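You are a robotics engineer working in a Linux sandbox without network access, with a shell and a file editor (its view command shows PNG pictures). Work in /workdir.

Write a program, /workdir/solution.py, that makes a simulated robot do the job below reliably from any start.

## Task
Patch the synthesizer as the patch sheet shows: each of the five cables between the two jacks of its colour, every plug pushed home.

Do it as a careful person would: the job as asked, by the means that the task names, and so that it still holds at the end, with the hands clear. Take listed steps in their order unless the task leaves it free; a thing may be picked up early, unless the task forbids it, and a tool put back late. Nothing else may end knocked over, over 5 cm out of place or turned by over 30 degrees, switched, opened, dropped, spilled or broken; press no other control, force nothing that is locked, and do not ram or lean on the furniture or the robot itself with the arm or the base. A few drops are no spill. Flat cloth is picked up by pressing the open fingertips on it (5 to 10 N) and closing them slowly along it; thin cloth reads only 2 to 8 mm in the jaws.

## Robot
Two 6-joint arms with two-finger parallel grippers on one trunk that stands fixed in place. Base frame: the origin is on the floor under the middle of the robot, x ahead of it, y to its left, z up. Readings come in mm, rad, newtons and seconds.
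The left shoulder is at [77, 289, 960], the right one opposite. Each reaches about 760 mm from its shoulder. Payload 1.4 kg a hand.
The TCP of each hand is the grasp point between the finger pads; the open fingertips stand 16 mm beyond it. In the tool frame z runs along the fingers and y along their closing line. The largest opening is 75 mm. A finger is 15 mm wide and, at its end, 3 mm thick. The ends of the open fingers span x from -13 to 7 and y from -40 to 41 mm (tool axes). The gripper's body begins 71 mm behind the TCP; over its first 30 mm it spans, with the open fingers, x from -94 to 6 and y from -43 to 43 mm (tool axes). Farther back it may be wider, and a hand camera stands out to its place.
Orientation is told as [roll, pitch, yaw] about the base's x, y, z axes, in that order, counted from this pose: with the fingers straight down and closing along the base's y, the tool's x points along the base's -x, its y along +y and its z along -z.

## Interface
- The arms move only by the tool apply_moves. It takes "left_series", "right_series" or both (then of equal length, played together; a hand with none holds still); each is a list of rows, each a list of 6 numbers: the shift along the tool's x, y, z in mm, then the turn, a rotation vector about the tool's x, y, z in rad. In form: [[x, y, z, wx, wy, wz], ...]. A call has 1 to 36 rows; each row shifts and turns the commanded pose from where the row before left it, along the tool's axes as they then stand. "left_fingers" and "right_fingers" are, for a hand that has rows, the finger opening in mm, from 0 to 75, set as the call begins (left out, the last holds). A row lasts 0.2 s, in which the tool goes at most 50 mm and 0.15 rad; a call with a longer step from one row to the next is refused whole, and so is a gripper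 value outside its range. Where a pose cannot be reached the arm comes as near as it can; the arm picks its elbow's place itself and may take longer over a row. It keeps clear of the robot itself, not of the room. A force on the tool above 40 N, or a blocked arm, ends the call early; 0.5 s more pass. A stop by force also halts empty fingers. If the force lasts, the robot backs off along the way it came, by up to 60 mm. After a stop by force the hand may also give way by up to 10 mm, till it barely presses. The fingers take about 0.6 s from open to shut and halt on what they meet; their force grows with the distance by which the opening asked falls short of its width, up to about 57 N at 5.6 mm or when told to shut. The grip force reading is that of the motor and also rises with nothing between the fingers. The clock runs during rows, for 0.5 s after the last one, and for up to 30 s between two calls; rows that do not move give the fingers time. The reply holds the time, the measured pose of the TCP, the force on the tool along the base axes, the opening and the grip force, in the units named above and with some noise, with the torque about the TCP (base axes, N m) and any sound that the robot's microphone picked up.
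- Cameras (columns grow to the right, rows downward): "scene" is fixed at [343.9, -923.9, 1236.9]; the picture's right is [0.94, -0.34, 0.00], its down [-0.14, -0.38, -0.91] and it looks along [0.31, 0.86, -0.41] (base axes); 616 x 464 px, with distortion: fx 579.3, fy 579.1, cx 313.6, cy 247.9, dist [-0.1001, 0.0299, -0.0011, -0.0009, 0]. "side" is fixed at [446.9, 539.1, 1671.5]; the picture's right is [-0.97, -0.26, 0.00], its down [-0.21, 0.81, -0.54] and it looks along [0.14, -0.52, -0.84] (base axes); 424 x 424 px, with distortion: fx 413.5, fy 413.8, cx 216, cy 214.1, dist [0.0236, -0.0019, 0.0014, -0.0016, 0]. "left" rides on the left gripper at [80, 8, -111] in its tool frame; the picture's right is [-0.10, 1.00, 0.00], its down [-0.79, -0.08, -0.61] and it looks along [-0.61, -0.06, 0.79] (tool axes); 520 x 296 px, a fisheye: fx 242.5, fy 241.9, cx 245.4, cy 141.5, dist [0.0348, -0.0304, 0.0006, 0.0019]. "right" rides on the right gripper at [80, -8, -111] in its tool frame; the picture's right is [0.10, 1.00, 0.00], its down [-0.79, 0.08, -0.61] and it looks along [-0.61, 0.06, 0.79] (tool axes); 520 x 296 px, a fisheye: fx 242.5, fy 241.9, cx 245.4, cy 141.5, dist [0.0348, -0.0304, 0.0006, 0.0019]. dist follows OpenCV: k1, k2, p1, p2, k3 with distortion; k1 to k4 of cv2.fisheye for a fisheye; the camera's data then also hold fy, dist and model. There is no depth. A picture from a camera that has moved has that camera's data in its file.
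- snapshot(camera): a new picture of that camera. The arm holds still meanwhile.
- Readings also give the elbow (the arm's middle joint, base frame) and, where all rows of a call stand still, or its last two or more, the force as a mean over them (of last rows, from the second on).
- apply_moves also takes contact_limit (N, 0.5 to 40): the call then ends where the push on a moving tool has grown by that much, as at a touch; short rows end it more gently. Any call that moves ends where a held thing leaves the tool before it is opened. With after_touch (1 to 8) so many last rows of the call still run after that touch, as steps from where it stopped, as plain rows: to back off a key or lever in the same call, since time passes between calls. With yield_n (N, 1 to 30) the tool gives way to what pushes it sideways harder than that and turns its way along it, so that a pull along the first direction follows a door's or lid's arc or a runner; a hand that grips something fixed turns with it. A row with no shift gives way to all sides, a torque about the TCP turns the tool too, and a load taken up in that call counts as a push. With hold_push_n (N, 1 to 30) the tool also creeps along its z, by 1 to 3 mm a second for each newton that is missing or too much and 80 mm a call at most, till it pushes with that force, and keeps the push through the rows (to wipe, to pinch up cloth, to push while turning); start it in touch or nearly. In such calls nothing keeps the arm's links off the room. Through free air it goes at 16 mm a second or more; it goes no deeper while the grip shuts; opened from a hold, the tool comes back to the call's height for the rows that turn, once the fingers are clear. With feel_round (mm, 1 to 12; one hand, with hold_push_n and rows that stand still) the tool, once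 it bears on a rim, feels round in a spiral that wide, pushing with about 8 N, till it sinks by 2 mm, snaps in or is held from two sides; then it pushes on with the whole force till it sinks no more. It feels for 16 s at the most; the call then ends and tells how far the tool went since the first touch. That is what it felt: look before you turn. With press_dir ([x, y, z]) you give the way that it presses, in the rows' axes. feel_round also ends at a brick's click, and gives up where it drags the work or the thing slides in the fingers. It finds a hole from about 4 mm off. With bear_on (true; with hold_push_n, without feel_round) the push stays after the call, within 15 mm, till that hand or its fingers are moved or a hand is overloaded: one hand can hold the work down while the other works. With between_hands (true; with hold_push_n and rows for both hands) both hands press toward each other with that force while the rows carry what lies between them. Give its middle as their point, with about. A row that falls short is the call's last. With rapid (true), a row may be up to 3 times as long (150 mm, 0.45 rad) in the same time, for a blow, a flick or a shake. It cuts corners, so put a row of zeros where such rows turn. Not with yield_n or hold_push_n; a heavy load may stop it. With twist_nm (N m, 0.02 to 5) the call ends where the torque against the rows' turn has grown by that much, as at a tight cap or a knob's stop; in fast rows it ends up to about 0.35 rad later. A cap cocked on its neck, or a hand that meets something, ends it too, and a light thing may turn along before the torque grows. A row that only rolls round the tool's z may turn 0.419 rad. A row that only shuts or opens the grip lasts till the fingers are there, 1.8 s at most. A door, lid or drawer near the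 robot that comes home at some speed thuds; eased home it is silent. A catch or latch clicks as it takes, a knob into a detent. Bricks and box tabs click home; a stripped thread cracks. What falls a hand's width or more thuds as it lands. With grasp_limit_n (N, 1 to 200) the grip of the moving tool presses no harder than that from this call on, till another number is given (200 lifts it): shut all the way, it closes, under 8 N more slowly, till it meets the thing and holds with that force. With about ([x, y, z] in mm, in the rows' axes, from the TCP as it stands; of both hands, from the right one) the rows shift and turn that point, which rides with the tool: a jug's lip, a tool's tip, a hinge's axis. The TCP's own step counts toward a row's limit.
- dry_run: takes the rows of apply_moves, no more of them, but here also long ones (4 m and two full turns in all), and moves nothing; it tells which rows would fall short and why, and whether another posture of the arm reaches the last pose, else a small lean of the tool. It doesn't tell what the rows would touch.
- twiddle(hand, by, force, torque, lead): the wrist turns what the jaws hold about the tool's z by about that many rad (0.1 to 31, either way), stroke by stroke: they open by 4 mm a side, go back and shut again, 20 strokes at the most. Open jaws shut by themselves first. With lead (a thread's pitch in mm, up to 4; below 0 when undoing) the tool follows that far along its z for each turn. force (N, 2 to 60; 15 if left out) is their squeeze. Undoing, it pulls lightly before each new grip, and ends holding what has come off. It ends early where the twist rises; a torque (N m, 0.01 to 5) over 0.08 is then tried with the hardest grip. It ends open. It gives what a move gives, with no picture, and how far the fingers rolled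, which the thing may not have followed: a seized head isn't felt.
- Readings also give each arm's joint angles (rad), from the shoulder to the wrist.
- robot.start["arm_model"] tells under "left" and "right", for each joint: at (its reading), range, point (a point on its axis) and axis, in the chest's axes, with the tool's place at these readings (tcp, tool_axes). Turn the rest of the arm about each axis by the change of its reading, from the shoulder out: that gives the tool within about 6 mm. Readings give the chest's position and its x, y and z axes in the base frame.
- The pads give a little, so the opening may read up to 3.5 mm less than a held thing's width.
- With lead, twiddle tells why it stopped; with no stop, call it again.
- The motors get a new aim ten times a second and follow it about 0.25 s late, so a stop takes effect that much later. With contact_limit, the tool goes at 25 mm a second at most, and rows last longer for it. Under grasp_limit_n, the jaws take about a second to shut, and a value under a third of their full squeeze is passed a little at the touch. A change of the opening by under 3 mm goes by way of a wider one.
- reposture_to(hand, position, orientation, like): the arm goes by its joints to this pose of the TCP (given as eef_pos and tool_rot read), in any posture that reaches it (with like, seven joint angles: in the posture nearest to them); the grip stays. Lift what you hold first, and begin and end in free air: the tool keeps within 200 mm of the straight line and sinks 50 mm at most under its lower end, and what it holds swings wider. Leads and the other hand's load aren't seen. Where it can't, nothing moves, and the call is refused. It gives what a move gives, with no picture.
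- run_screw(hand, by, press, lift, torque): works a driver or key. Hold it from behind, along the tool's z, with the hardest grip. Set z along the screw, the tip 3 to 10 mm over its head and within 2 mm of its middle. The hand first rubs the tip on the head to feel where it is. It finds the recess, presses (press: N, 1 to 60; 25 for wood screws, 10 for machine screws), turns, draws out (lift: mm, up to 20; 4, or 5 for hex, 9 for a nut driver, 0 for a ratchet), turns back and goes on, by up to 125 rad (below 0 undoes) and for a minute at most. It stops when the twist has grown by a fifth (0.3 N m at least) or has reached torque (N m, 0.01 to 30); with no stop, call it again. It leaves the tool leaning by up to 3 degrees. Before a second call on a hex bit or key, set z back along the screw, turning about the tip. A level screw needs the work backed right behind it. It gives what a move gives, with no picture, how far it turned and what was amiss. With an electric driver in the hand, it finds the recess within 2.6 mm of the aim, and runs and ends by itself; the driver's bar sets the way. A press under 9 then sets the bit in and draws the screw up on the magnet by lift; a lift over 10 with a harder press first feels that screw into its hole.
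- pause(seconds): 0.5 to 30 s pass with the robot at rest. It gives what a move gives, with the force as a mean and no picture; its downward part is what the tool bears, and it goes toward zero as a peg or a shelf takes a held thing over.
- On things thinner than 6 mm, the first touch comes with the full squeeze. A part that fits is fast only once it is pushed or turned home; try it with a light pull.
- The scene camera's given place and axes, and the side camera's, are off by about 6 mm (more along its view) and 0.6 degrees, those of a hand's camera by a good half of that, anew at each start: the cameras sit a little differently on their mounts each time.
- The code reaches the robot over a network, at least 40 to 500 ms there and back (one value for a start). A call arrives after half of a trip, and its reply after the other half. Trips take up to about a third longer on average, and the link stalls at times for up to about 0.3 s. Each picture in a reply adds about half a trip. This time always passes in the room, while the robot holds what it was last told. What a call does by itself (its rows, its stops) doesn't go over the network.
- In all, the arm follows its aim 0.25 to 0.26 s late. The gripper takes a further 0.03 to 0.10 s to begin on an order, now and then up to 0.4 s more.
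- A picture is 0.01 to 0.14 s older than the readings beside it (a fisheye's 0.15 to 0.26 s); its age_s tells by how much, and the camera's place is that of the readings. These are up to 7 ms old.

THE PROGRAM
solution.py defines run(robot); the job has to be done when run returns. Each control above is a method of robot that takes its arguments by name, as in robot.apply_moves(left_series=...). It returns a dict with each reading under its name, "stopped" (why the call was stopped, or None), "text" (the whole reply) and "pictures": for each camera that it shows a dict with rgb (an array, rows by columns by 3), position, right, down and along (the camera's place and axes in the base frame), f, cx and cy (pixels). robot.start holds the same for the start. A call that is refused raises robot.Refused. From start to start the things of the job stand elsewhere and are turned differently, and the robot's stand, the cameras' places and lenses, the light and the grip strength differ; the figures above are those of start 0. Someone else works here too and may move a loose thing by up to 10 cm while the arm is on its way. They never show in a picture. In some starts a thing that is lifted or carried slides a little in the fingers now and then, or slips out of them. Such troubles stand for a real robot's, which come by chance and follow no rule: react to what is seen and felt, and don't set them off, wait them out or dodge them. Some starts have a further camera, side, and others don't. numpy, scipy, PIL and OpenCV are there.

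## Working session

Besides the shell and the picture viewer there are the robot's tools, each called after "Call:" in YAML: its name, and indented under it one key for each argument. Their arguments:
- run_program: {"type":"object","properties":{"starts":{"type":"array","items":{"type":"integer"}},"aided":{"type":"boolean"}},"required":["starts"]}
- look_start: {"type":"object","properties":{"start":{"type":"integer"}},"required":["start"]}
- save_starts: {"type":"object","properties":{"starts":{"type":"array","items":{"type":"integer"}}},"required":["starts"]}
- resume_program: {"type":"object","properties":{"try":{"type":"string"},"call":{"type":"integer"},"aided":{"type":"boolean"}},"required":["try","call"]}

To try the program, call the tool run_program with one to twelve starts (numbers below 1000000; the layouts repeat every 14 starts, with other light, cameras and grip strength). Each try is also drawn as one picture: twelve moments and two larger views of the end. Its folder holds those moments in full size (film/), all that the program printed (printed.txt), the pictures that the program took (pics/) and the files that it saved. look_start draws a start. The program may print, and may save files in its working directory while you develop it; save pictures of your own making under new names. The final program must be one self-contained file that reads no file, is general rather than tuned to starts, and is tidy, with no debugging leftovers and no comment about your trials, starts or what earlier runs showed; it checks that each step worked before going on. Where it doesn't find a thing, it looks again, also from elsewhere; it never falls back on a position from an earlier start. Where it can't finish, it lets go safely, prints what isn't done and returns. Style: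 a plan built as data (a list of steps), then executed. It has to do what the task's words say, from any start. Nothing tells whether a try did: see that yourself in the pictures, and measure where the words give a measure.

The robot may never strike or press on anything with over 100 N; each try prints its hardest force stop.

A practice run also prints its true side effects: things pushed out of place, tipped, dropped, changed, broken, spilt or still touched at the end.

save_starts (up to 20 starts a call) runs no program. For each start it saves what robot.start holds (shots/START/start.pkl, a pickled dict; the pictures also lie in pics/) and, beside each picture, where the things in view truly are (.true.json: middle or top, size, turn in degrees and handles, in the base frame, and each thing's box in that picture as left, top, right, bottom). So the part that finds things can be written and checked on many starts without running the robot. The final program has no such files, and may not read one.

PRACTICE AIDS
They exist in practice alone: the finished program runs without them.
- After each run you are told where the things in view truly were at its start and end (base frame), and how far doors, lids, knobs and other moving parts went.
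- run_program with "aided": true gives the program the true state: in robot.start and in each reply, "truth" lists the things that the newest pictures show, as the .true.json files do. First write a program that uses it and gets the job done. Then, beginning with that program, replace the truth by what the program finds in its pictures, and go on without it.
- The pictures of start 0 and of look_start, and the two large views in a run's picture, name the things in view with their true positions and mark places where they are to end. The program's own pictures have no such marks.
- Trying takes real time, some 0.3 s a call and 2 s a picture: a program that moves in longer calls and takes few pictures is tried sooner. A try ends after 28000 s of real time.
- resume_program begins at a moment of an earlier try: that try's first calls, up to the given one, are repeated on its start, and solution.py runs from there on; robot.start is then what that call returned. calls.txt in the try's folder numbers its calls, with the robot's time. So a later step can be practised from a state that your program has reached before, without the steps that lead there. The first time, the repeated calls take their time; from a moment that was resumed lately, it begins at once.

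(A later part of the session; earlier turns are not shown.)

```bash
cd /workdir && cat src/e_sheet.py src/e_sight.py src/e_upright.py
```

```text
# ---------------------------------------------------------------- the patch sheet

# The corners of the panel's dark face, as the sheet draws it (panel frame).
DRAWN_FACE = np.float32([[76, 160], [76, -160], [-72, -160], [-72, 160]])


def dark_outlines(view):
    """The outlines of dark shapes, alone and in close pairs."""
    grey = cv2.GaussianBlur(view.rgb.max(-1), (0, 0), 0.7)
    for level in range(50, 170, 15):
        dark = cv2.morphologyEx((grey < level).astype(np.uint8), cv2.MORPH_OPEN, np.ones((3, 3)))
        shapes = [c[:, 0] for c in cv2.findContours(dark, cv2.RETR_LIST, cv2.CHAIN_APPROX_SIMPLE)[0]
                  if 250 < cv2.contourArea(c) < dark.size / 5]
        yield from shapes
        for a, b in itertools.combinations(shapes, 2):
            if norm(a.mean(0) - b.mean(0)) < norm(np.ptp(a, axis=0)):
                yield np.vstack([a, b])


def read_drawing(view):
    """The two jacks of each colour in the sheet's drawing of the panel; None unless it reads clearly."""
    disc = np.array([[0, 0], [1.5, 0], [-1.5, 0], [0, 1.5], [0, -1.5]])
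    dots = np.array([jack_place(jack)[:2] + disc for jack in JACKS])
    best = (.3, None)
    for outline in dark_outlines(view):
        rays = view.rays(cv2.convexHull(outline)[:, 0])
        axes = plug_pose(view.pose.p, unit(rays.mean(0))).R
        flat = np.float32(500 * (rays @ axes)[:, :2] / (rays @ axes)[:, 2:])
        hull = cv2.convexHull(flat)
        rough = cv2.approxPolyDP(hull, .015 * cv2.arcLength(hull, True), True)[:, 0]
        if len(rough) < 4:
            continue
        corners = max(map(np.array, itertools.combinations(rough, 4)), key=cv2.contourArea)
        if cv2.contourArea(corners) < .85 * cv2.contourArea(hull):
            continue
        for turn in range(4):
            warp = cv2.getPerspectiveTransform(DRAWN_FACE, np.roll(corners, turn, 0))
            places = cv2.perspectiveTransform(dots, warp) / 500
            pixels = view.project(view.pose.p + np.dstack([places, np.ones(dots.shape[:2])]) @ axes.T)
            shown = {colour: view.sample(view.colour(colour), pixels).mean(1) for colour in COLOURS}
            ranks = {colour: np.argsort(-values) for colour, values in shown.items()}
            margin = min(shown[colour][rank[1]] - shown[colour][rank[2]] for colour, rank in ranks.items())
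            if margin > best[0] and len({i for rank in ranks.values() for i in rank[:2]}) == 2 * len(COLOURS):
                best = (margin, {colour: [JACKS[i] for i in sorted(rank[:2])] for colour, rank in ranks.items()})
    log("sheet", view.name, best)  # DEV
    return best[1]

# ---------------------------------------------------------------- seeing plugs

# The coloured parts of a plug along its axis: from, to, radius.
SECTIONS = ((PIN, PIN + BODY, PLUG_RADIUS), (PIN + BODY, PLUG_LENGTH, 3.1), (PLUG_LENGTH, PLUG_LENGTH + 7, CABLE_RADIUS))
# Where plugs are looked for (panel frame).
REACH = np.array([[-300., -600., -200.], [300., 600., 400.]])


class Plug:
    """The middle of a plug's body and the direction from there to its cable."""

    def __init__(self, middle, back):
        self.middle, self.back = np.array(middle, float), unit(back)
        self.tip = self.at(0)

    def at(self, distance):
        return self.middle + (distance - MIDDLE) * self.back

    def lowest(self):
        rim = PLUG_RADIUS * np.hypot(*self.back[:2])
        return min(self.tip[2] - PIN_RADIUS / 2, self.at(PIN)[2] - rim, self.at(PIN + BODY)[2] - rim)


def outside_plug(eye, rays, middles, backs, sections=SECTIONS):
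    """By how much each ray misses each of these plugs (plugs by rays); below 0 where it hits."""
    tips = middles - MIDDLE * backs - eye
    cos = backs @ rays.T
    sin = np.sqrt(np.maximum(1 - cos * cos, 1e-6))
    across = abs(np.cross(backs, tips) @ rays.T) / sin
    along = (cos * (tips @ rays.T) - (backs * tips).sum(1)[:, None]) / sin
    misses = []
    for start, end, radius in sections:
        bulge = abs(cos) * np.sqrt(np.maximum(radius ** 2 - across ** 2, 0))
        misses.append(np.maximum(across - radius, np.maximum(start * sin - along, along - end * sin) - bulge))
    return np.min(misses, 0)


def behind_case(panel, eye, points):
    """Whether the synthesizer stands between the eye and each point."""
    return box_crossed(CASE + [[-1, -1, 0], [1, 1, -4]], panel.inv() @ eye, panel.inv() @ points)


class Window:
    """The pixels of a picture round a place, with how much each one tells about a plug of one colour."""

    def __init__(self, view, colour, panel, place, radius=42.):
        self.eye, self.doubt = view.pose.p, view.doubt
        distance = norm(place - self.eye)
        self.pixel = distance / view.f[0]
        centre, half = view.project(place), radius / self.pixel * 1.2
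        stride = max(1, int(.9 / self.pixel))
        u, v = np.meshgrid(*[np.arange(max(0, int(c - half)), min(n, int(c + half)), stride)
                             for c, n in zip(centre, view.size)])
        u, v = u.ravel(), v.ravel()
        self.rays = view.rays(np.stack([u, v], -1))
        self.value = view.colour(colour)[v, u]
        others = cv2.dilate((view.cable_pixels() > (view.colour(colour) > .2)).astype(np.uint8), np.ones((3, 3)))
        hidden = (view.clear[v, u] == 0) | (others[v, u] > 0) | behind_case(panel, self.eye, self.eye + distance * self.rays)
        self.weight = np.where(hidden, self.value > .5, 1.) * (self.rays @ unit(place - self.eye) > distance / np.hypot(distance, radius))
        self.shift = np.zeros(3)

    def cover(self, middles, backs, softness, pixels=np.s_[:]):
        miss = outside_plug(self.eye + self.shift, self.rays[pixels], middles, backs)
        return 1 / (1 + np.exp(np.clip(miss / max(softness, .4 * self.pixel), -30, 30)))

    def near(self, plug, reach):
        miss = outside_plug(self.eye + self.shift, self.rays, plug.middle[None], plug.back[None])[0]
        return np.flatnonzero((miss < reach) & (self.weight > 0))

    def agreement(self, plug):
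        """The share of the plug's body that is in sight, how much of that has the colour, and how much round it."""
        arguments = (self.eye + self.shift, self.rays, plug.middle[None], plug.back[None])
        body, whole = outside_plug(*arguments, SECTIONS[:1])[0], outside_plug(*arguments)[0]
        inner = (body < -self.pixel / 2) & (self.weight > 0)
        rim = (whole > 1.2 * self.pixel) & (body < 3 + 1.2 * self.pixel) & (self.weight > 0)
        stem = (whole < -self.pixel / 4) & (body > 2) & (self.weight > 0)
        in_sight = inner.sum() / max((body < -self.pixel / 2).sum(), 1)
        return np.array([in_sight] + [(self.value[part].sum() + 2 * usual) / (part.sum() + 2)
                                      for part, usual in ((inner, .5), (rim, .2), (stem, .7))])


def fit_plug(windows, plug, prior, softness=(2., 2., 1.2, 1.2, .6, .6, 0, 0, 0, 0)):
    """Move a plug till its outline matches all windows. prior(plug) gives further misfits, in sigmas."""
    steps, count = np.vstack([np.zeros(6), np.diag([.05] * 3 + [.003] * 3)]), len(windows)
    for window in windows:
        window.shift = np.zeros(3)
    for soft in softness:
        variants = [Plug(plug.middle + s[:3], plug.back + s[3:]) for s in steps]
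        middles, backs = np.array([p.middle for p in variants]), np.array([p.back for p in variants])
        info, pull = np.diag([.01] * 3 + [4.] * 3 + [0.] * 3 * count), np.zeros(6 + 3 * count)

        def add(misfits, columns, signs):
            J = ((misfits[1:] - misfits[0]) / steps[1:].sum(1)[:, None])[signs[0]] * signs[1][:, None]
            info[np.ix_(columns, columns)] += J @ J.T
            pull[columns] -= J @ misfits[0]

        add(np.array([prior(p) for p in variants]), np.arange(6), (np.arange(6), np.ones(6)))
        for i, window in enumerate(windows):
            pixels, own = window.near(plug, 4 * max(soft, window.pixel)), 6 + 3 * i + np.arange(3)
            add(window.cover(middles, backs, soft, pixels) - window.value[pixels], np.r_[:6, own],
                (np.r_[:6, :3], np.r_[np.ones(6), -np.ones(3)]))
            info[own, own] += window.doubt ** -2
            pull[own] -= window.shift / window.doubt ** 2
        step = np.linalg.solve(info, pull)
        step /= max(1, norm(step[:3]) / 4, norm(step[3:6]) / .25)
        plug = Plug(plug.middle + step[:3], plug.back + step[3:6])
        for i, window in enumerate(windows):
            window.shift = window.shift + step[6 + 3 * i:9 + 3 * i]
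    plug.spread = np.linalg.inv(info)[:3, :3]
    return plug


def plug_evidence(windows, plug):
    """How well the windows bear a plug out: about 1 for each that shows it, below 0 for each that denies it."""
    total = 0.
    for window in windows:
        in_sight, inner, rim, stem = window.agreement(plug)
        strain = max(norm(window.shift) / window.doubt - 2, 0)
        total += min(1.5 * in_sight, 1) * max(1 - 3 * (1 - inner) - 1.5 * rim - .8 * (1 - stem) - .3 * strain, -1)
    return total


def sphere_directions(count):
    z = np.linspace(-1, 1, count)
    turn = 2.39996 * np.arange(count)
    return np.stack([np.sqrt(1 - z * z) * np.cos(turn), np.sqrt(1 - z * z) * np.sin(turn), z], -1)


class Sight(Bench):
    """Finds plugs and cables in pictures."""

    def ground(self, point):
        local = self.panel.inv() @ point
        over_case = np.all((local[:2] > CASE[0, :2]) & (local[:2] < CASE[1, :2]))
        return self.panel.p[2] if over_case else self.mat

    def in_sight(self, view, points):
        return (view.sample(view.clear, view.project(points)) > 0) & ~behind_case(self.panel, view.pose.p, points)

    def resting(self, plug):
        """A plug most likely touches the ground, and most likely lies flat."""
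        height, slope = (plug.lowest() - self.ground(plug.middle)) / 1.2, plug.back[2] / .06
        return np.array([height / (1 + (height / 2) ** 2) ** .4, slope / (1 + (slope / 1.5) ** 2) ** .45])

    def thick_places(self, views, colour, top):
        """Places at which the pictures show this colour as thick as a plug's body."""
        widths = [cv2.distanceTransform((v.colour(colour) > .45).astype(np.uint8), cv2.DIST_L2, 5) for v in views]
        widest = [cv2.dilate(w, np.ones((5, 5))) for w in widths]
        heights, found = self.mat + np.r_[PLUG_RADIUS, -60:top:3], []
        for view, width in zip(views, widths):
            ridge = cv2.GaussianBlur(width, (0, 0), 1.5)
            for pixel in np.argwhere((ridge == cv2.dilate(ridge, np.ones((7, 7)))) & (width > 1.3))[:, ::-1]:
                points = view.on_level(np.tile(pixel, (len(heights), 1)), heights)
                local = self.panel.inv() @ points
                score = .4 * (heights == heights[0]) - .002 * abs(heights - self.mat)
                for other, wide in zip(views, widest):
                    pixel_size = norm(points - other.pose.p) / other.f[0]
                    radius = (other.sample(wide, other.project(points)) - .5) * pixel_size
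                    match = np.maximum(1 - (abs(radius - 5.8) / (1.8 + pixel_size)) ** 2, -1)
                    score += np.where(self.in_sight(other, points) | (other is view), match, np.maximum(match, 0))
                score[(box_distance(local, CASE) < 0) | (box_distance(local, REACH) > 0)
                      | ((local[:, 0] > CASE[0, 0]) & (heights < self.mat - 8))] = -9
                found.append((score.max(), points[score.argmax()]))
        places = []
        for score, point in sorted(found, key=lambda f: -f[0]):
            if score > .6 and all(norm(point - p) > 12 for p in places):
                places.append(point)
        return places

    def plug_at(self, views, colour, place):
        """The plug that fits the pictures best about this place, with the evidence for it."""
        windows = [w for w in (Window(view, colour, self.panel, place) for view in views) if w.weight.any()]
        backs = np.vstack([sphere_directions(140)[42:], [heading(a) for a in rad(np.arange(0, 360, 15))]])
        misfit = np.zeros(len(backs))
        for window in windows:
            pixels = np.flatnonzero(window.weight)[::3]
            cover = window.cover(np.tile(place, (len(backs), 1)), backs, 1.5, pixels)
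            misfit += ((cover - window.value[pixels]) ** 2).sum(1) * window.pixel ** 2
        best, back = (-9, None), backs[misfit.argmin()]
        for start in (back, back * [-1, -1, 1], -back)[:2 + (back[2] > .3)]:
            plug = fit_plug(windows, Plug(place, start), self.resting)
            best = max(best, (plug_evidence(windows, plug), plug), key=lambda b: b[0])
        return best

    def loose_plugs(self, views, colour, top=130.):
        """The plugs of this colour that the pictures show outside the jacks, the surest first."""
        taken = [self.panel @ (jack_place(jack) + [0, 0, BODY / 2]) for jack in self.seated]
        found = []
        for place in self.thick_places(views, colour, top)[:6]:
            if all(norm(place - p) > 14 for p in taken + [plug.middle for _, plug in found]):
                evidence, plug = self.plug_at(views, colour, place)
                log(f"    {colour} at {self.panel.inv() @ plug.middle} heading {np.degrees(azimuth(plug.back)):.0f} rise {np.degrees(np.arcsin(plug.back[2])):.0f} evidence {evidence:.2f}")  # DEV
                if evidence > .5:
                    found.append((evidence, plug))
        plugs = []
        for evidence, plug in sorted(found, key=lambda f: -f[0]):
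            plug.evidence = evidence
            if all(norm(plug.middle - p) > 11 for p in taken + [other.middle for other in plugs]):
                plugs.append(plug)
        return plugs[:2 - list(self.seated.values()).count(colour)]

    def cable_on_mat(self, views, colour, least):
        """Points along a cable where at least so many pictures show it on the mat, and its direction at each."""
        grid = self.panel @ plane_grid(*MAT.T, 1.5, CABLE_RADIUS - PANEL_HEIGHT)
        shown, denied = np.zeros(grid.shape[:2]), np.zeros(grid.shape[:2])
        for view in views:
            seen = self.in_sight(view, grid) & (norm(grid - view.pose.p) < 450)
            value = view.sample(view.colour(colour), view.project(grid)) * seen
            shown += cv2.dilate(value, np.ones((3, 3))) > .35
            denied += cv2.erode(seen.astype(np.uint8), np.ones((7, 7))) * (cv2.dilate(value, np.ones((7, 7))) < .2)
        cloud, points, tangents = grid[(shown >= least) & (shown > 2 * denied)], [], []
        for point in cloud[::3]:
            if all(norm(point - other) > 8 for other in points[-60:]):
                near = cloud[norm(cloud - point) < 9]
                if len(near) > 10:
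                    spreads, axes = np.linalg.eigh(np.cov(near.T))
                    if spreads[2] > 2 * spreads[1]:
                        points.append(point + axes[:, 1] * ((near.mean(0) - point) @ axes[:, 1]))
                        tangents.append(axes[:, 2])
        return np.reshape(points, (-1, 3)), np.reshape(tangents, (-1, 3))


# ---------------------------------------------------------------- measuring an upright plug

class Outline:
    """A picture's part round an upright plug, redrawn to scale with the plug's axis along its columns."""

    RES, HALF = 0.25, 40.
    GRIP_RADIUS, SHAFT_RADIUS = 5.2, 1.5

    def __init__(self, view, colour, frame, expected):
        """The plug's expected pose, and all later ones, are given in this frame."""
        self.view, self.eye, centre = view, frame.inv() @ view.pose.p, expected @ [0, 0, PIN + 4]
        self.distance, self.along = norm(centre - self.eye), unit(centre - self.eye)
        self.across = unit(np.cross(self.along, expected.R[:, 2]))
        self.up = np.cross(self.across, self.along)
        steps = np.arange(-self.HALF, self.HALF, self.RES)
        points = frame @ (centre + steps[None, :, None] * self.across + steps[:, None, None] * self.up)
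        u, v = np.moveaxis(view.project(points).astype(np.float32), -1, 0)
        rgb = cv2.remap(view.rgb.astype(np.float32), u, v, cv2.INTER_CUBIC, borderMode=cv2.BORDER_REPLICATE)
        rgb = cv2.GaussianBlur(2 * rgb - rgb.mean(-1, keepdims=True), (0, 0), .55 * self.distance / view.f[0] / self.RES)
        slopes = [norm(np.gradient(rgb, self.RES, axis=axis)) for axis in (1, 0)]
        self.maps = np.dstack([cv2.remap(view.colour(colour), u, v, cv2.INTER_LINEAR)]
                              + [slope / (slope + 25) for slope in slopes]).astype(np.float32)

    def flat(self, points):
        way = points - self.eye
        return np.stack([way @ self.across, way @ self.up], -1) * (self.distance / (way @ self.along))[:, None]

    def terms(self, tips, backs):
        """For each of these plugs, how well the picture shows its colour, its sides, its lower edge and its pin."""
        base = self.flat(tips + PIN * backs)
        up = self.flat(tips + (PIN + 1) * backs) - base
        across = unit(up) @ [[0, -1], [1, 0]]
        bulge = abs(self.along @ backs.mean(0)) / np.sqrt(1 - (self.along @ backs.mean(0)) ** 2)

        def read(r, s):
            r, s = np.broadcast_arrays(r, s)
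            places = base[:, None] + r.reshape(-1, 1) * across[:, None] + s.reshape(-1, 1) * up[:, None]
            places = ((places + self.HALF) / self.RES).astype(np.float32)
            return np.moveaxis(cv2.remap(self.maps, places[..., 0], places[..., 1], cv2.INTER_LINEAR), -1, 0)

        radius, sides, heights = self.GRIP_RADIUS, np.array([[-1], [1]]), np.arange(1.5, 22, 2.)
        bounded = np.maximum(read(sides * (radius - 2.2), heights)[0] - read(sides * (radius + 2.2), heights)[0], 0)
        flanks = 2 * (read(sides * radius, heights)[1] * np.minimum(1.5 * bounded, 1)).mean(1)
        r = np.linspace(-4, 4, 7)
        rim = -bulge * np.sqrt(radius ** 2 - r ** 2)
        bounded = np.maximum(read(r, rim + 2.2)[0] - read(r, rim - 2.2)[0], 0)
        bottom = (read(r, rim)[2] * np.minimum(1.5 * bounded, 1)).mean(1)
        shaft = np.linspace(1 - PIN, rim.min() - 1.5, 7)
        pin = read(sides * self.SHAFT_RADIUS, shaft)[1].reshape(len(tips), 2, -1)
        colour = read(np.linspace(-3, 3, 4)[:, None], np.arange(1, 8, 2.))[0].mean(1) - read(r, rim - 3.5)[0].mean(1) / 2
        return np.array([colour, flanks, bottom, np.sqrt(pin[:, 0] * pin[:, 1]).mean(1)])

    def score(self, tips, backs):
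        return np.array([.6, 1., .7, .7]) @ self.terms(tips, backs)


def fit_upright(outlines, pose, pivot, spread):
    """The plug's pose that fits the outlines best, and for each whether it shows the plug there.

    The plug is shifted along and turned about the axes of its expected pose by about spread, round a
    point that lies pivot up its axis.
    """
    rng = np.random.default_rng(0)

    def plugs(z):
        shift, tilt = z[:, :3] * spread[:3], z[:, 3:] * spread[3:]
        backs = unit(np.c_[tilt, np.ones(len(z))])
        return pose @ (shift + pivot * (UP - backs)), backs @ pose.R.T

    z = 1.2 * rng.normal(size=(6000, 5))
    for kept in (200, 100, 60, 40, 30, 20, 20, 20):
        value = sum(outline.score(*plugs(z)) for outline in outlines) - .025 * (z * z).sum(1)
        best = z[np.argsort(-value)[:kept]]
        z = np.vstack([best, np.repeat(best, 1000 // kept, 0) + rng.multivariate_normal(
            np.zeros(5), .5 * np.cov(best.T), 1000 // kept * kept)])
    tip, back = plugs(best.mean(0)[None])
    across = unit(np.cross(back[0], pose.R[:, 0]))
    found = Pose(tip[0], np.array([np.cross(across, back[0]), across, back[0]]).T)
    terms = [outline.terms(tip, back)[:, 0] for outline in outlines]
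    log("   terms", *np.round(100 * np.array(terms)))  # DEV
    return found, [colour > .2 and flanks + bottom > .3 for colour, flanks, bottom, _ in terms]
```

```bash
cd /workdir && cat src/f_plan.py src/z_run.py
```

```text
# ---------------------------------------------------------------- grasps
# A plug's pose has its origin at the pin's tip and its z axis toward the cable. In a grasp its y axis is the
# closing line, and lean is the angle from the pin to the fingers (above 0 with the camera on the pin's side).

FINGERS_FROM = 24.  # from the pin's tip to where the fingers begin
STEEP = rad(60)
SEATING_LEANS = range(45, 81, 5)
NARROW, WIDE = 20., 28.
HANGING_LEG = 210.  # how far the plugs hang below the middle of their cable

Seat = namedtuple("Seat", "cost turn mouth")


def plug_pose(tip, back, roll=0.):
    """With no roll, the y axis is level and the x axis points down."""
    across = unit(np.cross(UP, back)) if abs(back[2]) < .999 else np.array([0., 1., 0.])
    across = rot(np.asarray(back) * roll) @ across
    return Pose(tip, np.array([np.cross(across, back), across, back]).T)


@functools.lru_cache(maxsize=1000)
def in_hand(lean, bite=PLUG_RADIUS):
    """A plug's pose in the tool frame when the fingertips reach past its axis by bite."""
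    axes, side = rot([0, np.pi + lean, 0]), np.sign(lean)
    corners = finger_corners(1, 0)[0] @ axes
    return Pose(axes @ [side * ((side * corners[:, 0]).max() - bite), 0, corners[:, 2].min() - FINGERS_FROM], axes)


def fingertips(opening):
    return np.concatenate([finger_corners(side, opening)[0] for side in (-1, 1)])


def tips_at(point, axes):
    """The tool's pose with these axes that has the lowest part of the shut fingertips at this point."""
    tips = fingertips(0) @ axes.T
    return Pose(point - tips[tips[:, 2] < tips[:, 2].min() + .5].mean(0), axes)


class Touch:
    """A pose of a hand with its fingertips on the ground, or height above it."""

    def __init__(self, bench, arm, tool, opening, cost=0., height=0., away=UP):
        self.bench, self.arm, self.tool, self.opening = bench, arm, tool, opening
        self.cost, self.height, self.away = cost, height, away

    def hover(self, height=40.):
        """A pose to come from and to go back to, pitched as little as the wrist allows; or None."""
        outward = heading(azimuth(self.tool.p - SHOULDER[self.arm.hand]))
        for pitch, way in itertools.product(rad([0, 6, 12, 18]), (-self.tool.R[:, 2], self.away, UP)):
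            pose = Pose(self.tool.p + height * way, rot(pitch * np.cross(outward, UP)) @ self.tool.R)
            if (way[2] > .3 and self.bench.can_take(self.arm, pose, self.opening)
                    and min(self.bench.clearance(self.arm, pose, self.opening)) > 3):
                return pose
        return None


class Grasp(Touch):
    """A way for an arm to take a plug where it lies; the closing jaws turn the plug by skew."""

    def __init__(self, bench, arm, plug, lean, roll=0., skew=0.):
        self.plug, self.lean, self.roll, self.skew, self.direct = plug, lean, roll, skew, False
        self.point, back = plug.at(FINGERS_FROM + 5), rot([0, 0, skew]) @ plug.back
        pose = plug_pose(self.point - (FINGERS_FROM + 5) * back, back, roll + np.pi * (lean < 0))
        height = ((pose @ in_hand(lean).inv() @ fingertips(2 * PLUG_RADIUS))[:, 2] - bench.ground(self.point)).min()
        self.bite = PLUG_RADIUS + min(height, 0) / max(abs(pose.R[2, 0]), .3)
        self.held = in_hand(lean, round(self.bite, 1))
        super().__init__(bench, arm, pose @ self.held.inv(), WIDE, 0., height, -np.sign(lean) * pose.R[:, 0])

    def again(self, plug):
        """The same grasp for a plug that lies a little differently."""
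        grasp = Grasp(self.bench, self.arm, plug, self.lean, self.roll, self.skew)
        grasp.opening, grasp.direct = self.opening, self.direct
        return grasp


class Planner(Sight):
    """Chooses how to take, lay down and put in plugs."""

    def room_for(self, touch, others=(), spare=3.):
        """The hand's least clearance at this touch; below 0 if the arm cannot take it."""
        arm = touch.arm
        if not self.can_take(arm, touch.tool, touch.opening, spare):
            return -1
        on_case = self.ground(touch.tool @ [0, 0, 16]) > self.mat
        tips, rest = self.clearance(arm, touch.tool.shifted(8 * on_case * UP), touch.opening)
        room = min(3 * tips - 6, rest - 5)
        if room > 0 and len(others) and inside_hand(touch.tool.inv() @ others, touch.opening, PLUG_RADIUS).any():
            room = 0
        return room if room < 0 or touch.hover() else -1

    # -- seating

    def seat_for(self, arm, held, jack, turns=rad(np.arange(-82.5, 83, 7.5)), slants=(0,)):
        """The plug's best pose at the jack's mouth for this hold, with its cost; or None."""
        place, front, seats = self.panel @ jack_place(jack), azimuth(self.panel.R[:, 0]), []
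        for slant, turn in itertools.product(slants, turns):
            mouth = Pose(place, rot([0, 0, front + turn]) @ rot([0, slant, 0]))
            home, entered, high = (mouth.shifted(h * UP) @ held.inv() for h in (HOME, ENTERED, 40))
            if self.can_take(arm, home, NARROW, 10, .1) and self.can_take(arm, high, NARROW, 5, .05):
                tips, rest = self.clearance(arm, home, NARROW)[0], self.clearance(arm, entered, NARROW)[1]
                if tips > 1 and rest > 1:
                    cost = abs(turn) + .7 * abs(arm.joints(home)[4]) + 8 / min(rest + 4, 25) + 4 / min(tips, 7)
                    seats.append(Seat(cost + 30 * abs(slant), turn, mouth))
        return min(seats, key=lambda seat: seat.cost, default=None)

    def seating_costs(self, jack):
        """What it costs to put a plug into this jack, for each hand and lean (degrees) that can."""
        seats = {(hand, lean): self.seat_for(arm, in_hand(rad(lean)), jack)
                 for hand, arm in self.arms.items() for lean in SEATING_LEANS}
        return {key: seat.cost + 2 * abs(rad(key[1]) - STEEP) for key, seat in seats.items() if seat}

    # -- taking a plug

    def choose_grasp(self, plug, seating, others=()):
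        """The best way to take a plug, or None. A direct grasp can go into the jack as it is."""
        flat, options, best = max(1 - 1.5 * abs(plug.back[2]), 0), [], None
        rolls = range(-45, 46, 5) if flat > .5 else range(-180, 180, 15)
        leans = [*SEATING_LEANS, *range(90, 141, 10), *range(-40, -141, -10)]
        for hand, lean, roll, skew in itertools.product(HANDS, leans, rolls, (0, -12, 12, -24, 24)):
            if norm(plug.middle - SHOULDER[hand]) < 800:
                cost = seating.get((hand, lean), 9 + abs(abs(lean) - 80) / 60) + abs(roll) * flat / 40 + abs(skew) / 15
                options.append((cost, hand, lean, roll, skew))
        for cost, hand, lean, roll, skew in sorted(options):
            if best and cost > best.cost:
                break
            grasp = Grasp(self, self.arms[hand], plug, rad(lean), rad(roll), rad(skew))
            grasp.direct = (hand, lean) in seating and grasp.bite > 3.5
            cost += .7 * (PLUG_RADIUS - grasp.bite) + 7 * ((hand, lean) in seating and not grasp.direct)
            if grasp.bite < .8 or best and cost > best.cost:
                continue
            for grasp.opening, extra in ((WIDE, 0), (NARROW, 1.5)):
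                room = self.room_for(grasp, others)
                if room >= 0:
                    grasp.cost = cost + extra + 12 / (min(room, 20) + 3) - .5
                    best = grasp if best is None or grasp.cost < best.cost else best
                    break
        if best:  # DEV
            log(f"grasp {best.arm.hand} lean {np.degrees(best.lean):.0f} roll {np.degrees(best.roll):.0f} skew {np.degrees(best.skew):.0f} bite {best.bite:.1f} direct {best.direct} cost {best.cost:.1f} room {self.room_for(best, others):.1f} open {best.opening}")  # DEV
        return best

    def stages(self, seating, start, anchor, others):
        """Places to lay a plug that comes from start, with their costs, such that it can be taken in a direct grasp.

        With an anchor, where its other end is seated, the plug should point away from there.
        """
        options = []
        for x, y, turn in itertools.product(range(-55, 130, 20), range(-370, 371, 20), rad(np.arange(-180, 180, 15))):
            plug = Plug(self.panel @ [x, y, PLUG_RADIUS - PANEL_HEIGHT], self.panel.R @ heading(turn))
            from_case = box_distance(np.array([x, y, -20]), CASE)
            cost = norm(plug.middle - start) / 200 + 60 / max(from_case - 20, 1)
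            if anchor is None:
                cost += abs(turn) + abs(x + 40) / 40 + abs(y) / 100
            else:
                needed = norm(plug.at(90) - anchor) + 70
                cost += 1.5 * abs(wrap(azimuth(anchor - plug.middle) - azimuth(plug.back)))
                cost += abs(needed - 250) / 40 + 99 * (needed > 320)
            far_end = np.array([x, y]) + heading(turn)[:2] * (190 if anchor is None else 30)
            cost += 99 * (box_distance(far_end, MAT) > -12 or box_distance(far_end, CASE[:, :2]) < 20)
            if cost < 25 and len(others):
                cost += max(70 - cdist(others, [plug.middle, plug.at(120)]).min(), 0) / 10
            options.append((cost, plug))
        for cost, plug in sorted(options, key=lambda option: option[0])[:1200]:
            for (hand, lean), extra in sorted(seating.items(), key=lambda item: item[1]):
                takes = (Grasp(self, self.arms[hand], plug, rad(lean), 0, skew) for skew in (0, -.25, .25))
                if all(self.room_for(take) > 3 for take in takes):
                    yield cost + extra, plug
                    break

    def choose_lay(self, arm, lean, stages):
        """The grasp in which to lay down a plug that is held with this lean; or None."""
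        lays = ((cost, Grasp(self, arm, plug, lean)) for cost, plug in stages)
        lays = list(itertools.islice(((cost, lay) for cost, lay in lays if self.room_for(lay) > 3), 12))
        best = min(lays, key=lambda option: option[0], default=(0, None))
        if best[1]:  # DEV
            log(f"stage cost {best[0]:.1f} at {self.panel.inv() @ best[1].plug.middle} heading {np.degrees(azimuth(best[1].plug.back @ self.panel.R)):.0f}")  # DEV
        return best[1]

    # -- taking a cable

    def pinch_at(self, arm, point, tangent, margin):
        """The best way to close the fingertips on a cable on the mat, with this margin of reach and room; or None."""
        point, best = np.r_[point[:2], self.mat], None
        for turn in rad(np.arange(-60, 61, 7.5)):
            yaw = azimuth(point - SHOULDER[arm.hand]) + turn
            skew = np.arcsin(abs(np.cross(heading(yaw), tangent)[2]))
            for tilt in rad(np.arange(12, 57, 4)) if skew < rad(42) else ():
                touch = Touch(self, arm, tips_at(point, tool_axes(yaw, tilt)), WIDE)
                room = self.room_for(touch, spare=margin)
                if room >= margin - 3:
                    touch.cost = 2 * skew + tilt + 12 / (min(room, 20) + 3)
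                    best = touch if best is None or touch.cost < best.cost else best
                    break
        return best

    def choose_pinch(self, points, tangents, off_middle):
        """The best way to take a cable near its middle, or None."""
        pinches = []
        for i, arm in itertools.product(np.flatnonzero(off_middle < 22), self.arms.values()):
            pinch = self.pinch_at(arm, points[i], tangents[i], 6)
            if pinch:
                pinch.cost += off_middle[i] / 10
                pinches.append(pinch)
        best = min(pinches, key=lambda pinch: pinch.cost, default=None)
        if best:  # DEV
            log(f"pinch {best.arm.hand} at {self.panel.inv() @ best.tool @ [6, 0, 16]} tilt {np.degrees(np.arccos(-best.tool.R[2, 2])):.0f} yaw {np.degrees(azimuth(best.tool.R[:, 2])):.0f} cost {best.cost:.1f} room {self.room_for(best):.0f}")  # DEV
        return best

    def choose_drag(self, points, off_middle):
        """Touches along which a fingertip draws the middle of a cable to where it is easy to pinch; or None."""
        options = []
        for i, arm, turn, length in itertools.product(np.flatnonzero(off_middle < 30), self.arms.values(),
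                                                      rad(np.arange(-75, 76, 15)), (45, 70, 95)):
            way = heading(azimuth(SHOULDER[arm.hand] - points[i]) + turn)
            start = np.r_[(points[i] - 13 * way)[:2], self.mat]
            if norm(points - start).min() > 10 and norm(start - SHOULDER[arm.hand]) < 752:
                cost = off_middle[i] / 10 + length / 50 + norm(start - SHOULDER[arm.hand]) / 15
                options.append((cost, arm, start, way, length))
        for _, arm, start, way, length in sorted(options, key=lambda option: option[0])[:150]:
            end = start + (length + 13) * way
            pinch = self.pinch_at(arm, end, way, 15)
            outward = azimuth(start - SHOULDER[arm.hand])
            hooks = [Touch(self, arm, tips_at(start, tool_axes(outward + turn, tilt) @ rot([0, 0, roll])), 0, abs(roll) + tilt)
                     for turn, tilt, roll in itertools.product(rad([0, -15, 15]), rad(range(30, 66, 5)), rad(range(-80, 81, 20)))]
            hooks = (hook for hook in sorted(hooks, key=lambda hook: hook.cost) if self.room_for(hook, spare=6) > 4)
            for hook in itertools.islice(hooks, 6) if pinch else ():
                turn = rotvec(pinch.tool.R @ hook.tool.R.T)
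                path = [Touch(self, arm, tips_at(start + share * (end - start), rot(share * turn) @ hook.tool.R), 0)
                        for share in np.linspace(0, 1, 16)]
                if all(self.room_for(touch) > 1 for touch in path):
                    log(f"drag {arm.hand} from {self.panel.inv() @ start} to {self.panel.inv() @ end} cost {hook.cost:.1f} tilt {np.degrees(np.arccos(-hook.tool.R[2, 2])):.0f}")  # DEV
                    return path
        return None

    def choose_lane(self, pinch, stages):
        """Poses along which a cable that hangs from this pinch is laid out, plugs first; or None."""
        arm, tilt, lanes = pinch.arm, np.arccos(-pinch.tool.R[2, 2]), []
        for cost, plug in itertools.islice(stages, 60):
            first = np.r_[plug.at(-12)[:2], self.mat]
            for turn, more in itertools.product(rad([90, -90, 75, -75, 60, -60, 45, -45]), (0, .2, .4)):
                axes = rot(more * np.cross(plug.back, UP)) @ tool_axes(azimuth(plug.back) + turn, tilt)
                path = [tips_at(first + ahead * plug.back + (HANGING_LEG - ahead) * UP, axes) for ahead in range(-30, 180, 20)]
                path.append(path[-1].shifted(25 * plug.back - 8 * UP))
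                if (all(self.can_take(arm, pose, WIDE) and min(self.clearance(arm, pose, WIDE)) > 12 for pose in path)
                        and Touch(self, arm, path[-1], WIDE).hover()):
                    lanes.append((cost + 4 * abs(np.cos(turn)) + 2 * more, plug, path))
                    break
        best = min(lanes, key=lambda lane: lane[0], default=None)
        if best:  # DEV
            log(f"lane cost {best[0]:.1f} at {self.panel.inv() @ best[1].middle} heading {np.degrees(azimuth(best[1].back @ self.panel.R)):.0f} yaw {np.degrees(azimuth(best[2][0].R[:, 2])):.0f}")  # DEV
        return best and best[1:]


# ---------------------------------------------------------------- the plan

Step = namedtuple("Step", "text action arguments")


def prepare(bench):
    """Find the synthesizer, calibrate both arms on it, see where the cables lie and read the sheet."""
    first_views = [bench.picture(name) for name in bench.fixed]
    bench.find_panel(first_views)
    for arm in bench.arms.values():
        bench.calibrate(arm)
    bench.settle_frames()
    views = bench.survey()
    return bench.read_sheet(first_views + views), views


def first_side(bench, places, behind, views):
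    """The side (left is 1) to clear first: one much nearer its arm, or else that of the arm for the cable behind."""
    reach = {side: min((norm(bench.panel @ place - SHOULDER[hand]) for place in places if side * place[1] > 0), default=999)
             for side, hand in zip((1, -1), HANDS)}
    if abs(reach[1] - reach[-1]) > 90 or not behind:
        return min(reach, key=reach.get)
    touch = bench.choose_pinch(*bench.trace(behind[0], views))
    for plug in bench.lying[behind[0]]:
        touch = touch or bench.choose_grasp(plug, {})
    return -1 if touch and touch.arm.hand == "right" else 1


def make_plan(bench, patch, views):
    """The cables beside the synthesizer, the inner ones first; one that lies behind it once there is room."""
    places = {colour: np.mean([bench.panel.inv() @ plug.middle for plug in bench.lying[colour]], 0)
              for colour in patch if bench.lying[colour]}
    behind = [colour for colour, place in places.items() if abs(place[1]) < CASE[1, 1]]
    beside = sorted((colour for colour in places if colour not in behind), key=lambda colour: abs(places[colour][1]))
    side = first_side(bench, [places[colour] for colour in beside], behind, views)
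    first = [colour for colour in beside if side * places[colour][1] > 0] + behind
    plan = []
    for colour in dict.fromkeys(first + beside + list(patch)):
        outward = side if colour in first else -side
        for jack in sorted(patch[colour], key=lambda j: -outward * jack_place(j)[1] - 2.5 * PITCH * (j[0] == "OUT")):
            plan.append(Step(f"a {colour} plug into {jack[0]} jack {jack[1] + 1}", bench.plug_in, (colour, jack)))
    log("PLAN", [step.text for step in plan])  # DEV
    return plan


def carry_out(bench, plan, first=0):
    for index, step in list(enumerate(plan))[first:]:
        checkpoint(bench, plan, index)  # DEV
        for _ in range(2):
            log("=========", step.text)  # DEV
            try:
                step.action(*step.arguments)
                break
            except Trouble as trouble:
                log("TROUBLE", trouble)  # DEV
                print(f"{step.text}: {trouble}")
                bench.recover(*step.arguments)


def run(robot):
    bench = Patcher(robot)
    try:
        plan = make_plan(bench, *prepare(bench))
        carry_out(bench, plan)
    except Trouble as trouble:
        print(trouble)
    bench.free_hands()
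```

```bash
cd /workdir && sed -n 1,290p src/g_work.py
```

```text
# ---------------------------------------------------------------- the work

# Places round the synthesizer to look at for loose plugs (panel frame).
ZONES = np.array([[-30, 280, -45], [-30, -280, -45], [175, -20, -45], [0, 0, 10], [-105, 0, -45],
                  [130, 260, -45], [130, -260, -45]])
# Where a sheet that stands behind the mat has its drawing.
SHEET = np.array([[400 + z / 2, y, z] for y in range(-240, 241, 60) for z in (20, 100, 180)])
HANGING = 370.  # how high a plug is lifted for its whole cable to follow
# How a held plug may differ from what is expected: shifts along its axes, then its axis toward its x and y.
HOLD_SPREAD = np.array([3, 2.5, 5, .15, .03])
# Where the pin is tried, one try after the other (mm from the jack's middle).
PROBES = ((0, 0, 0), (0, 0, 0), (-1.3, 0, 0), (0, 1.3, 0), (0, -1.3, 0), (1.3, 0, 0))


def differs(eyes, spot, views):
    """From 0 to 1, how much a look from these eyes adds to the earlier looks at the spot."""
    angles = [np.arccos(np.clip(unit(eyes - spot) @ unit(view.pose.p - spot), -1, 1)) for view in views]
    return np.min([np.ones(len(eyes))] + [(angle / rad(45)) ** 2 for angle in angles], 0)


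class Patcher(Planner):
    """Finds, takes and seats plugs."""

    def __init__(self, robot):
        super().__init__(robot)
        self.lying = {colour: [] for colour in COLOURS}  # where loose plugs were last seen
        self.pushed = set()  # the jacks whose plugs were found home
        self.held = None  # the held plug's pose in the tool frame

    # -- finding

    def look_at(self, spot, views):
        """Add a picture of a spot on the table to these views, from a new direction."""
        earlier = [view for view in views if self.in_sight(view, spot[None])[0] and norm(view.pose.p - spot) < 380]

        def worth(eyes, jacks):
            steepness = np.minimum(unit(eyes - spot)[:, 2] / .7, 1) ** 2
            return differs(eyes, spot, earlier) * steepness * (1 + np.minimum(jacks, 6) / 8) / np.maximum(norm(eyes - spot), 230)

        view = self.view_from_best(self.arms.values(), spot, worth)
        if view:
            views.append(view)

    def sheet_views(self):
        """Pictures in which the patch sheet may show: from the fixed cameras, then from the hands."""
        for arm in self.arms.values():
            self.park(arm)
        yield from map(self.picture, self.fixed)
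        for y, arm in itertools.product((0, 100, -100, 200, -200), self.arms.values()):
            poses = [self.panel @ Pose([x, y, z], tool_axes(rad(yaw), rad(tilt))) for x, z, yaw, tilt in itertools.product(
                (40, -40, -120), (130, 200), range(-60, 61, 10), (45, 60, 75))]
            poses = [pose for pose in poses if self.can_take(arm, pose, 12, 10, .1) and min(self.clearance(arm, pose, 12)) > 40]
            poses.sort(key=lambda pose: -in_open_view(arm.lens, arm.lens.project(self.panel @ SHEET, pose @ arm.camera), 8).sum())
            self.park(self.other(arm))
            path = poses and self.route(arm, poses[0], 12)
            if path:
                arm.play(path, rest=2)
                yield self.picture(arm.hand)

    def read_sheet(self, views):
        """The two jacks of each colour."""
        patch = next(filter(None, map(read_drawing, itertools.chain(views, self.sheet_views()))), None)
        if patch is None:
            raise Trouble("the patch sheet cannot be read")
        return patch

    def survey(self):
        views = []
        for spot in self.panel @ ZONES[[0, 2, 1]]:
            for _ in range(2):
                self.look_at(spot, views)
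        for colour in COLOURS:
            self.lying[colour] = self.loose_plugs(views, colour)
            check_lying(self, colour, self.lying[colour])  # DEV
        for colour in COLOURS:
            if not self.lying[colour]:
                with contextlib.suppress(Trouble):
                    self.locate(colour)
        return views

    def locate(self, colour):
        """Look for a colour's loose plugs: where they were last seen, then all round. Gives the pictures."""
        spots, views = list(self.panel @ ZONES), []
        if self.lying[colour]:
            last = np.mean([plug.middle for plug in self.lying[colour]], 0)
            spots = [last] + sorted(spots, key=lambda spot: norm(spot - last))
        for spot in spots:
            for _ in range(2):
                self.look_at(spot, views)
            plugs = self.loose_plugs(views[-6:], colour)
            doubtful = [plug for plug in plugs if plug.evidence < 1.25]
            if doubtful:
                self.look_at(doubtful[0].middle, views)
                plugs = self.loose_plugs(views[-6:], colour)
            plugs = [plug for plug in plugs if plug.evidence > 1.1]
            check_lying(self, colour, plugs)  # DEV
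            if plugs:
                self.lying[colour] = plugs
                return views[-6:]
        raise Trouble(f"no loose {colour} plug is in sight")

    def trace(self, colour, views):
        """Points along a loose cable, its direction at each, and about how far each is from its middle."""
        ends = [plug.middle for plug in self.lying[colour]]
        for least in (1, 2):
            points, tangents = self.cable_on_mat(views, colour, least)
            from_ends = cdist(points, ends).min(1)
            if least == 1 and len(points):
                for _ in range(2):
                    self.look_at(points[from_ends.argmax()], views)
        log("trace", len(points), len(points) and (from_ends.max(), self.panel.inv() @ points[from_ends.argmax()]))  # DEV
        return points, tangents, max(from_ends.max(initial=0), 130) - from_ends

    def in_the_way(self, plug):
        """Points on the other loose plugs."""
        return np.array([other.at(s) for plugs in self.lying.values() for other in plugs
                         if norm(other.middle - plug.middle) > 10 for s in (PIN, MIDDLE, PIN + BODY)])

    def stages_for(self, colour, seating, start):
        """The places to lay a plug of this colour, clear of the other cables, and where its other end is seated."""
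        anchor = next((self.panel @ jack_place(jack) for jack in self.seated if self.seated[jack] == colour), None)
        others = np.array([plug.at(s) for other in COLOURS if other != colour
                           for plug in self.lying[other] for s in range(0, 200, 40)])
        return self.stages(seating, start, anchor, others), anchor

    # -- taking and laying down

    def refit(self, grasp, colour):
        """The grasp, corrected by a look from the hand that hovers over the plug."""
        before = grasp.plug
        view = self.picture(grasp.arm.hand)
        view.doubt = .3

        def prior(plug):
            return np.r_[(plug.middle - before.middle) / [3, 3, 1], (plug.back - before.back) / [.15, .15, .05]]

        windows = [Window(view, colour, self.panel, before.middle)]
        plug = fit_plug(windows, before, prior)
        evidence = plug_evidence(windows, plug)
        log(f"refit by {plug.middle - before.middle} turn {np.degrees(wrap(azimuth(plug.back) - azimuth(before.back))):.0f} evidence {evidence:.2f} {windows[0].agreement(plug)}")  # DEV
        if evidence < 0:
            raise Trouble("the plug is no longer where it was seen")
        refitted = grasp.again(plug)
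        fits = evidence > .3 and self.can_take(grasp.arm, refitted.tool, grasp.opening, 0, 0) and refitted.hover()
        return refitted if fits else grasp

    def set_down(self, touch, force):
        """Bring the hand from its hover to a touch. Gives the shift that the command needs there."""
        arm, hover = touch.arm, touch.hover()
        near = touch.tool.nudged(.2 * hover.minus(touch.tool))
        arm.line(near, step=10, rest=2)
        trim = .7 * (near.p - arm.pose.p) * [1, 1, 0]
        if arm.joints(touch.tool.shifted(trim - 2 * UP), 0, 0) is None:
            trim = np.zeros(3)
        target = touch.tool.shifted(trim)
        if touch.height < 1.5:
            target = arm.pressing(target.shifted(-2 * UP), [0, 0, 16], force)
        arm.line(target, step=4, rest=2)
        log("set down off by", arm.pose.minus(touch.tool) * [1, 1, 1, 57, 57, 57])  # DEV
        return trim

    def take(self, grasp, colour):
        """Pick a plug up."""
        arm = grasp.arm
        self.park(self.other(arm))
        self.travel(arm, grasp.hover(), fingers=grasp.opening)
        grasp = self.refit(grasp, colour)
        self.set_down(grasp, 3)
        arm.grip(0)
        if not 7 < arm.opening < 14:
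            opening = arm.opening
            self.let_go(arm, grasp.opening, grasp.hover())
            raise Trouble(f"the plug's body is not in the jaws (they read {opening:.1f} mm)")
        self.holder, self.held = arm, grasp.held
        arm.line(grasp.hover(), step=15, rest=2)
        check_hand(self, arm, colour, grasp.held)  # DEV
        self.check_grip()

    def check_grip(self):
        if not 7 < self.holder.opening < 14:
            raise Trouble("the plug has slipped")

    def let_go(self, arm, opening, backoff):
        arm.grip(opening)
        self.holder = self.held = None
        arm.line(backoff, step=12)

    def lay(self, colour, seating):
        """Lay the held plug down where it is easy to take; a cable with both ends loose comes along whole."""
        arm, tip, back = self.holder, self.held.p, self.held.R[:, 2]
        stages, anchor = self.stages_for(colour, seating, arm.pose.p)
        lay = self.choose_lay(arm, np.arctan2(-back[0], -back[2]), stages)
        if lay is None:
            raise Trouble("there is no good place to lay the plug down")
        if anchor is None:
            aside = np.cross(UP, lay.plug.back)
            aside *= np.sign(aside @ (lay.point - self.panel.p))
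            for pose, height in ((arm.pose, HANGING + self.mat - arm.pose.p[2]), (lay.tool.shifted(55 * aside), HANGING),
                                 (lay.tool.shifted(50 * aside + 120 * lay.plug.back), HANGING / 2)):
                self.travel(arm, self.raised(arm, pose, height, 12), load=tip)
                film(self)  # DEV
        self.travel(arm, lay.hover(), load=tip)
        self.check_grip()
        self.set_down(lay, 1)
        self.let_go(arm, NARROW, lay.hover())
        self.lying[colour] = [lay.plug]
        film(self)  # DEV

    def lay_by_the_middle(self, pinch, colour, seating):
        """Lift a loose cable by its middle and lay it out where its plugs are easy to take. Tells whether it could."""
        arm = pinch.arm
        lane = self.choose_lane(pinch, self.stages_for(colour, seating, pinch.tool.p)[0])
        if lane is None:
            return False
        plug, path = lane
        self.park(self.other(arm))
        self.travel(arm, pinch.hover(), fingers=pinch.opening)
        self.set_down(pinch, 4)
        arm.grip(0)
        self.holder = arm
        arm.line(pinch.hover(), step=10, rest=2)
        film(self, arm)  # DEV
        if arm.opening < .4:
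            raise Trouble("the fingertips missed the cable")
        for pose in (pinch.tool, path[0]):
            self.travel(arm, self.raised(arm, pose, HANGING_LEG + 100 + self.mat - pose.p[2], 0))
            film(self)  # DEV
        self.lying[colour] = [plug]
        arm.line(path[0], step=15, rest=12)
        film(self)  # DEV
        arm.play([pose for a, b in zip(path, path[1:]) for pose in between(a, b, 15)], rest=2)
        film(self)  # DEV
        self.let_go(arm, WIDE, Touch(self, arm, path[-1], WIDE).hover())
        film(self)  # DEV
        return True

    def drag(self, path):
        """Slide the shut fingertips over the mat, and a cable with them."""
        arm = path[0].arm
        self.park(self.other(arm))
        self.travel(arm, path[0].hover(), fingers=0)
        trim = self.set_down(path[0], 2)
        film(self, arm)  # DEV
        arm.play([arm.pressing(touch.tool.shifted(trim - 2 * UP), [0, 0, 16], 2) for touch in path[1:]], rest=2)
        film(self, arm)  # DEV
        arm.line(path[-1].tool.shifted(25 * UP), step=8)

    def fetch(self, colour, jack):
        """Get a plug of this colour into a hand so that it can go into the jack."""
        for _ in range(6):
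            views = self.locate(colour)
            seating, place = self.seating_costs(jack), self.panel @ jack_place(jack)
            grasps = [self.choose_grasp(plug, seating, self.in_the_way(plug)) for plug in self.lying[colour]]
            grasp = min(filter(None, grasps), key=lambda g: g.cost + norm(g.point - place) / 25, default=None)
            if grasp and grasp.direct:
                self.take(grasp, colour)
                self.lying[colour] = [plug for plug in self.lying[colour] if plug is not grasp.plug] or [grasp.plug]
                return
            if colour not in self.seated.values():
                points, tangents, off_middle = self.trace(colour, views)
                pinch = self.choose_pinch(points, tangents, off_middle)
                if pinch and self.lay_by_the_middle(pinch, colour, seating):
                    continue
                path = None if pinch or grasp and grasp.bite > 4 else self.choose_drag(points, off_middle)
                if path:
                    self.drag(path)
                    continue
            if grasp is None:
                raise Trouble(f"no hand gets at the {colour} plug")
            self.take(grasp, colour)
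            self.lay(colour, seating)
        raise Trouble("the plug cannot be brought into a good grasp")

    # -- seating

    def watch(self, arm, spot, views):
        """A picture of a spot just over the panel from this arm, as much from the side as the others allow."""
        def worth(eyes, jacks):
            way = unit(eyes - spot)
            value = differs(eyes, spot, views) * np.minimum(jacks, 8) * (jacks > 4) * norm(way[:, :2]) ** 2
            if self.holder:
                value *= .3 + abs(way @ self.holder.pose.R[:, 1])
            return value * np.clip((way[:, 2] - .15) / .2, 0, 1) / norm(eyes - spot)

        return self.view_from_best([arm], spot, worth)

    def fit_hold(self, colour, view, outlines, spread):
        """Fit the held plug to a new picture and to earlier outlines. Gives the outlines that show it."""
```

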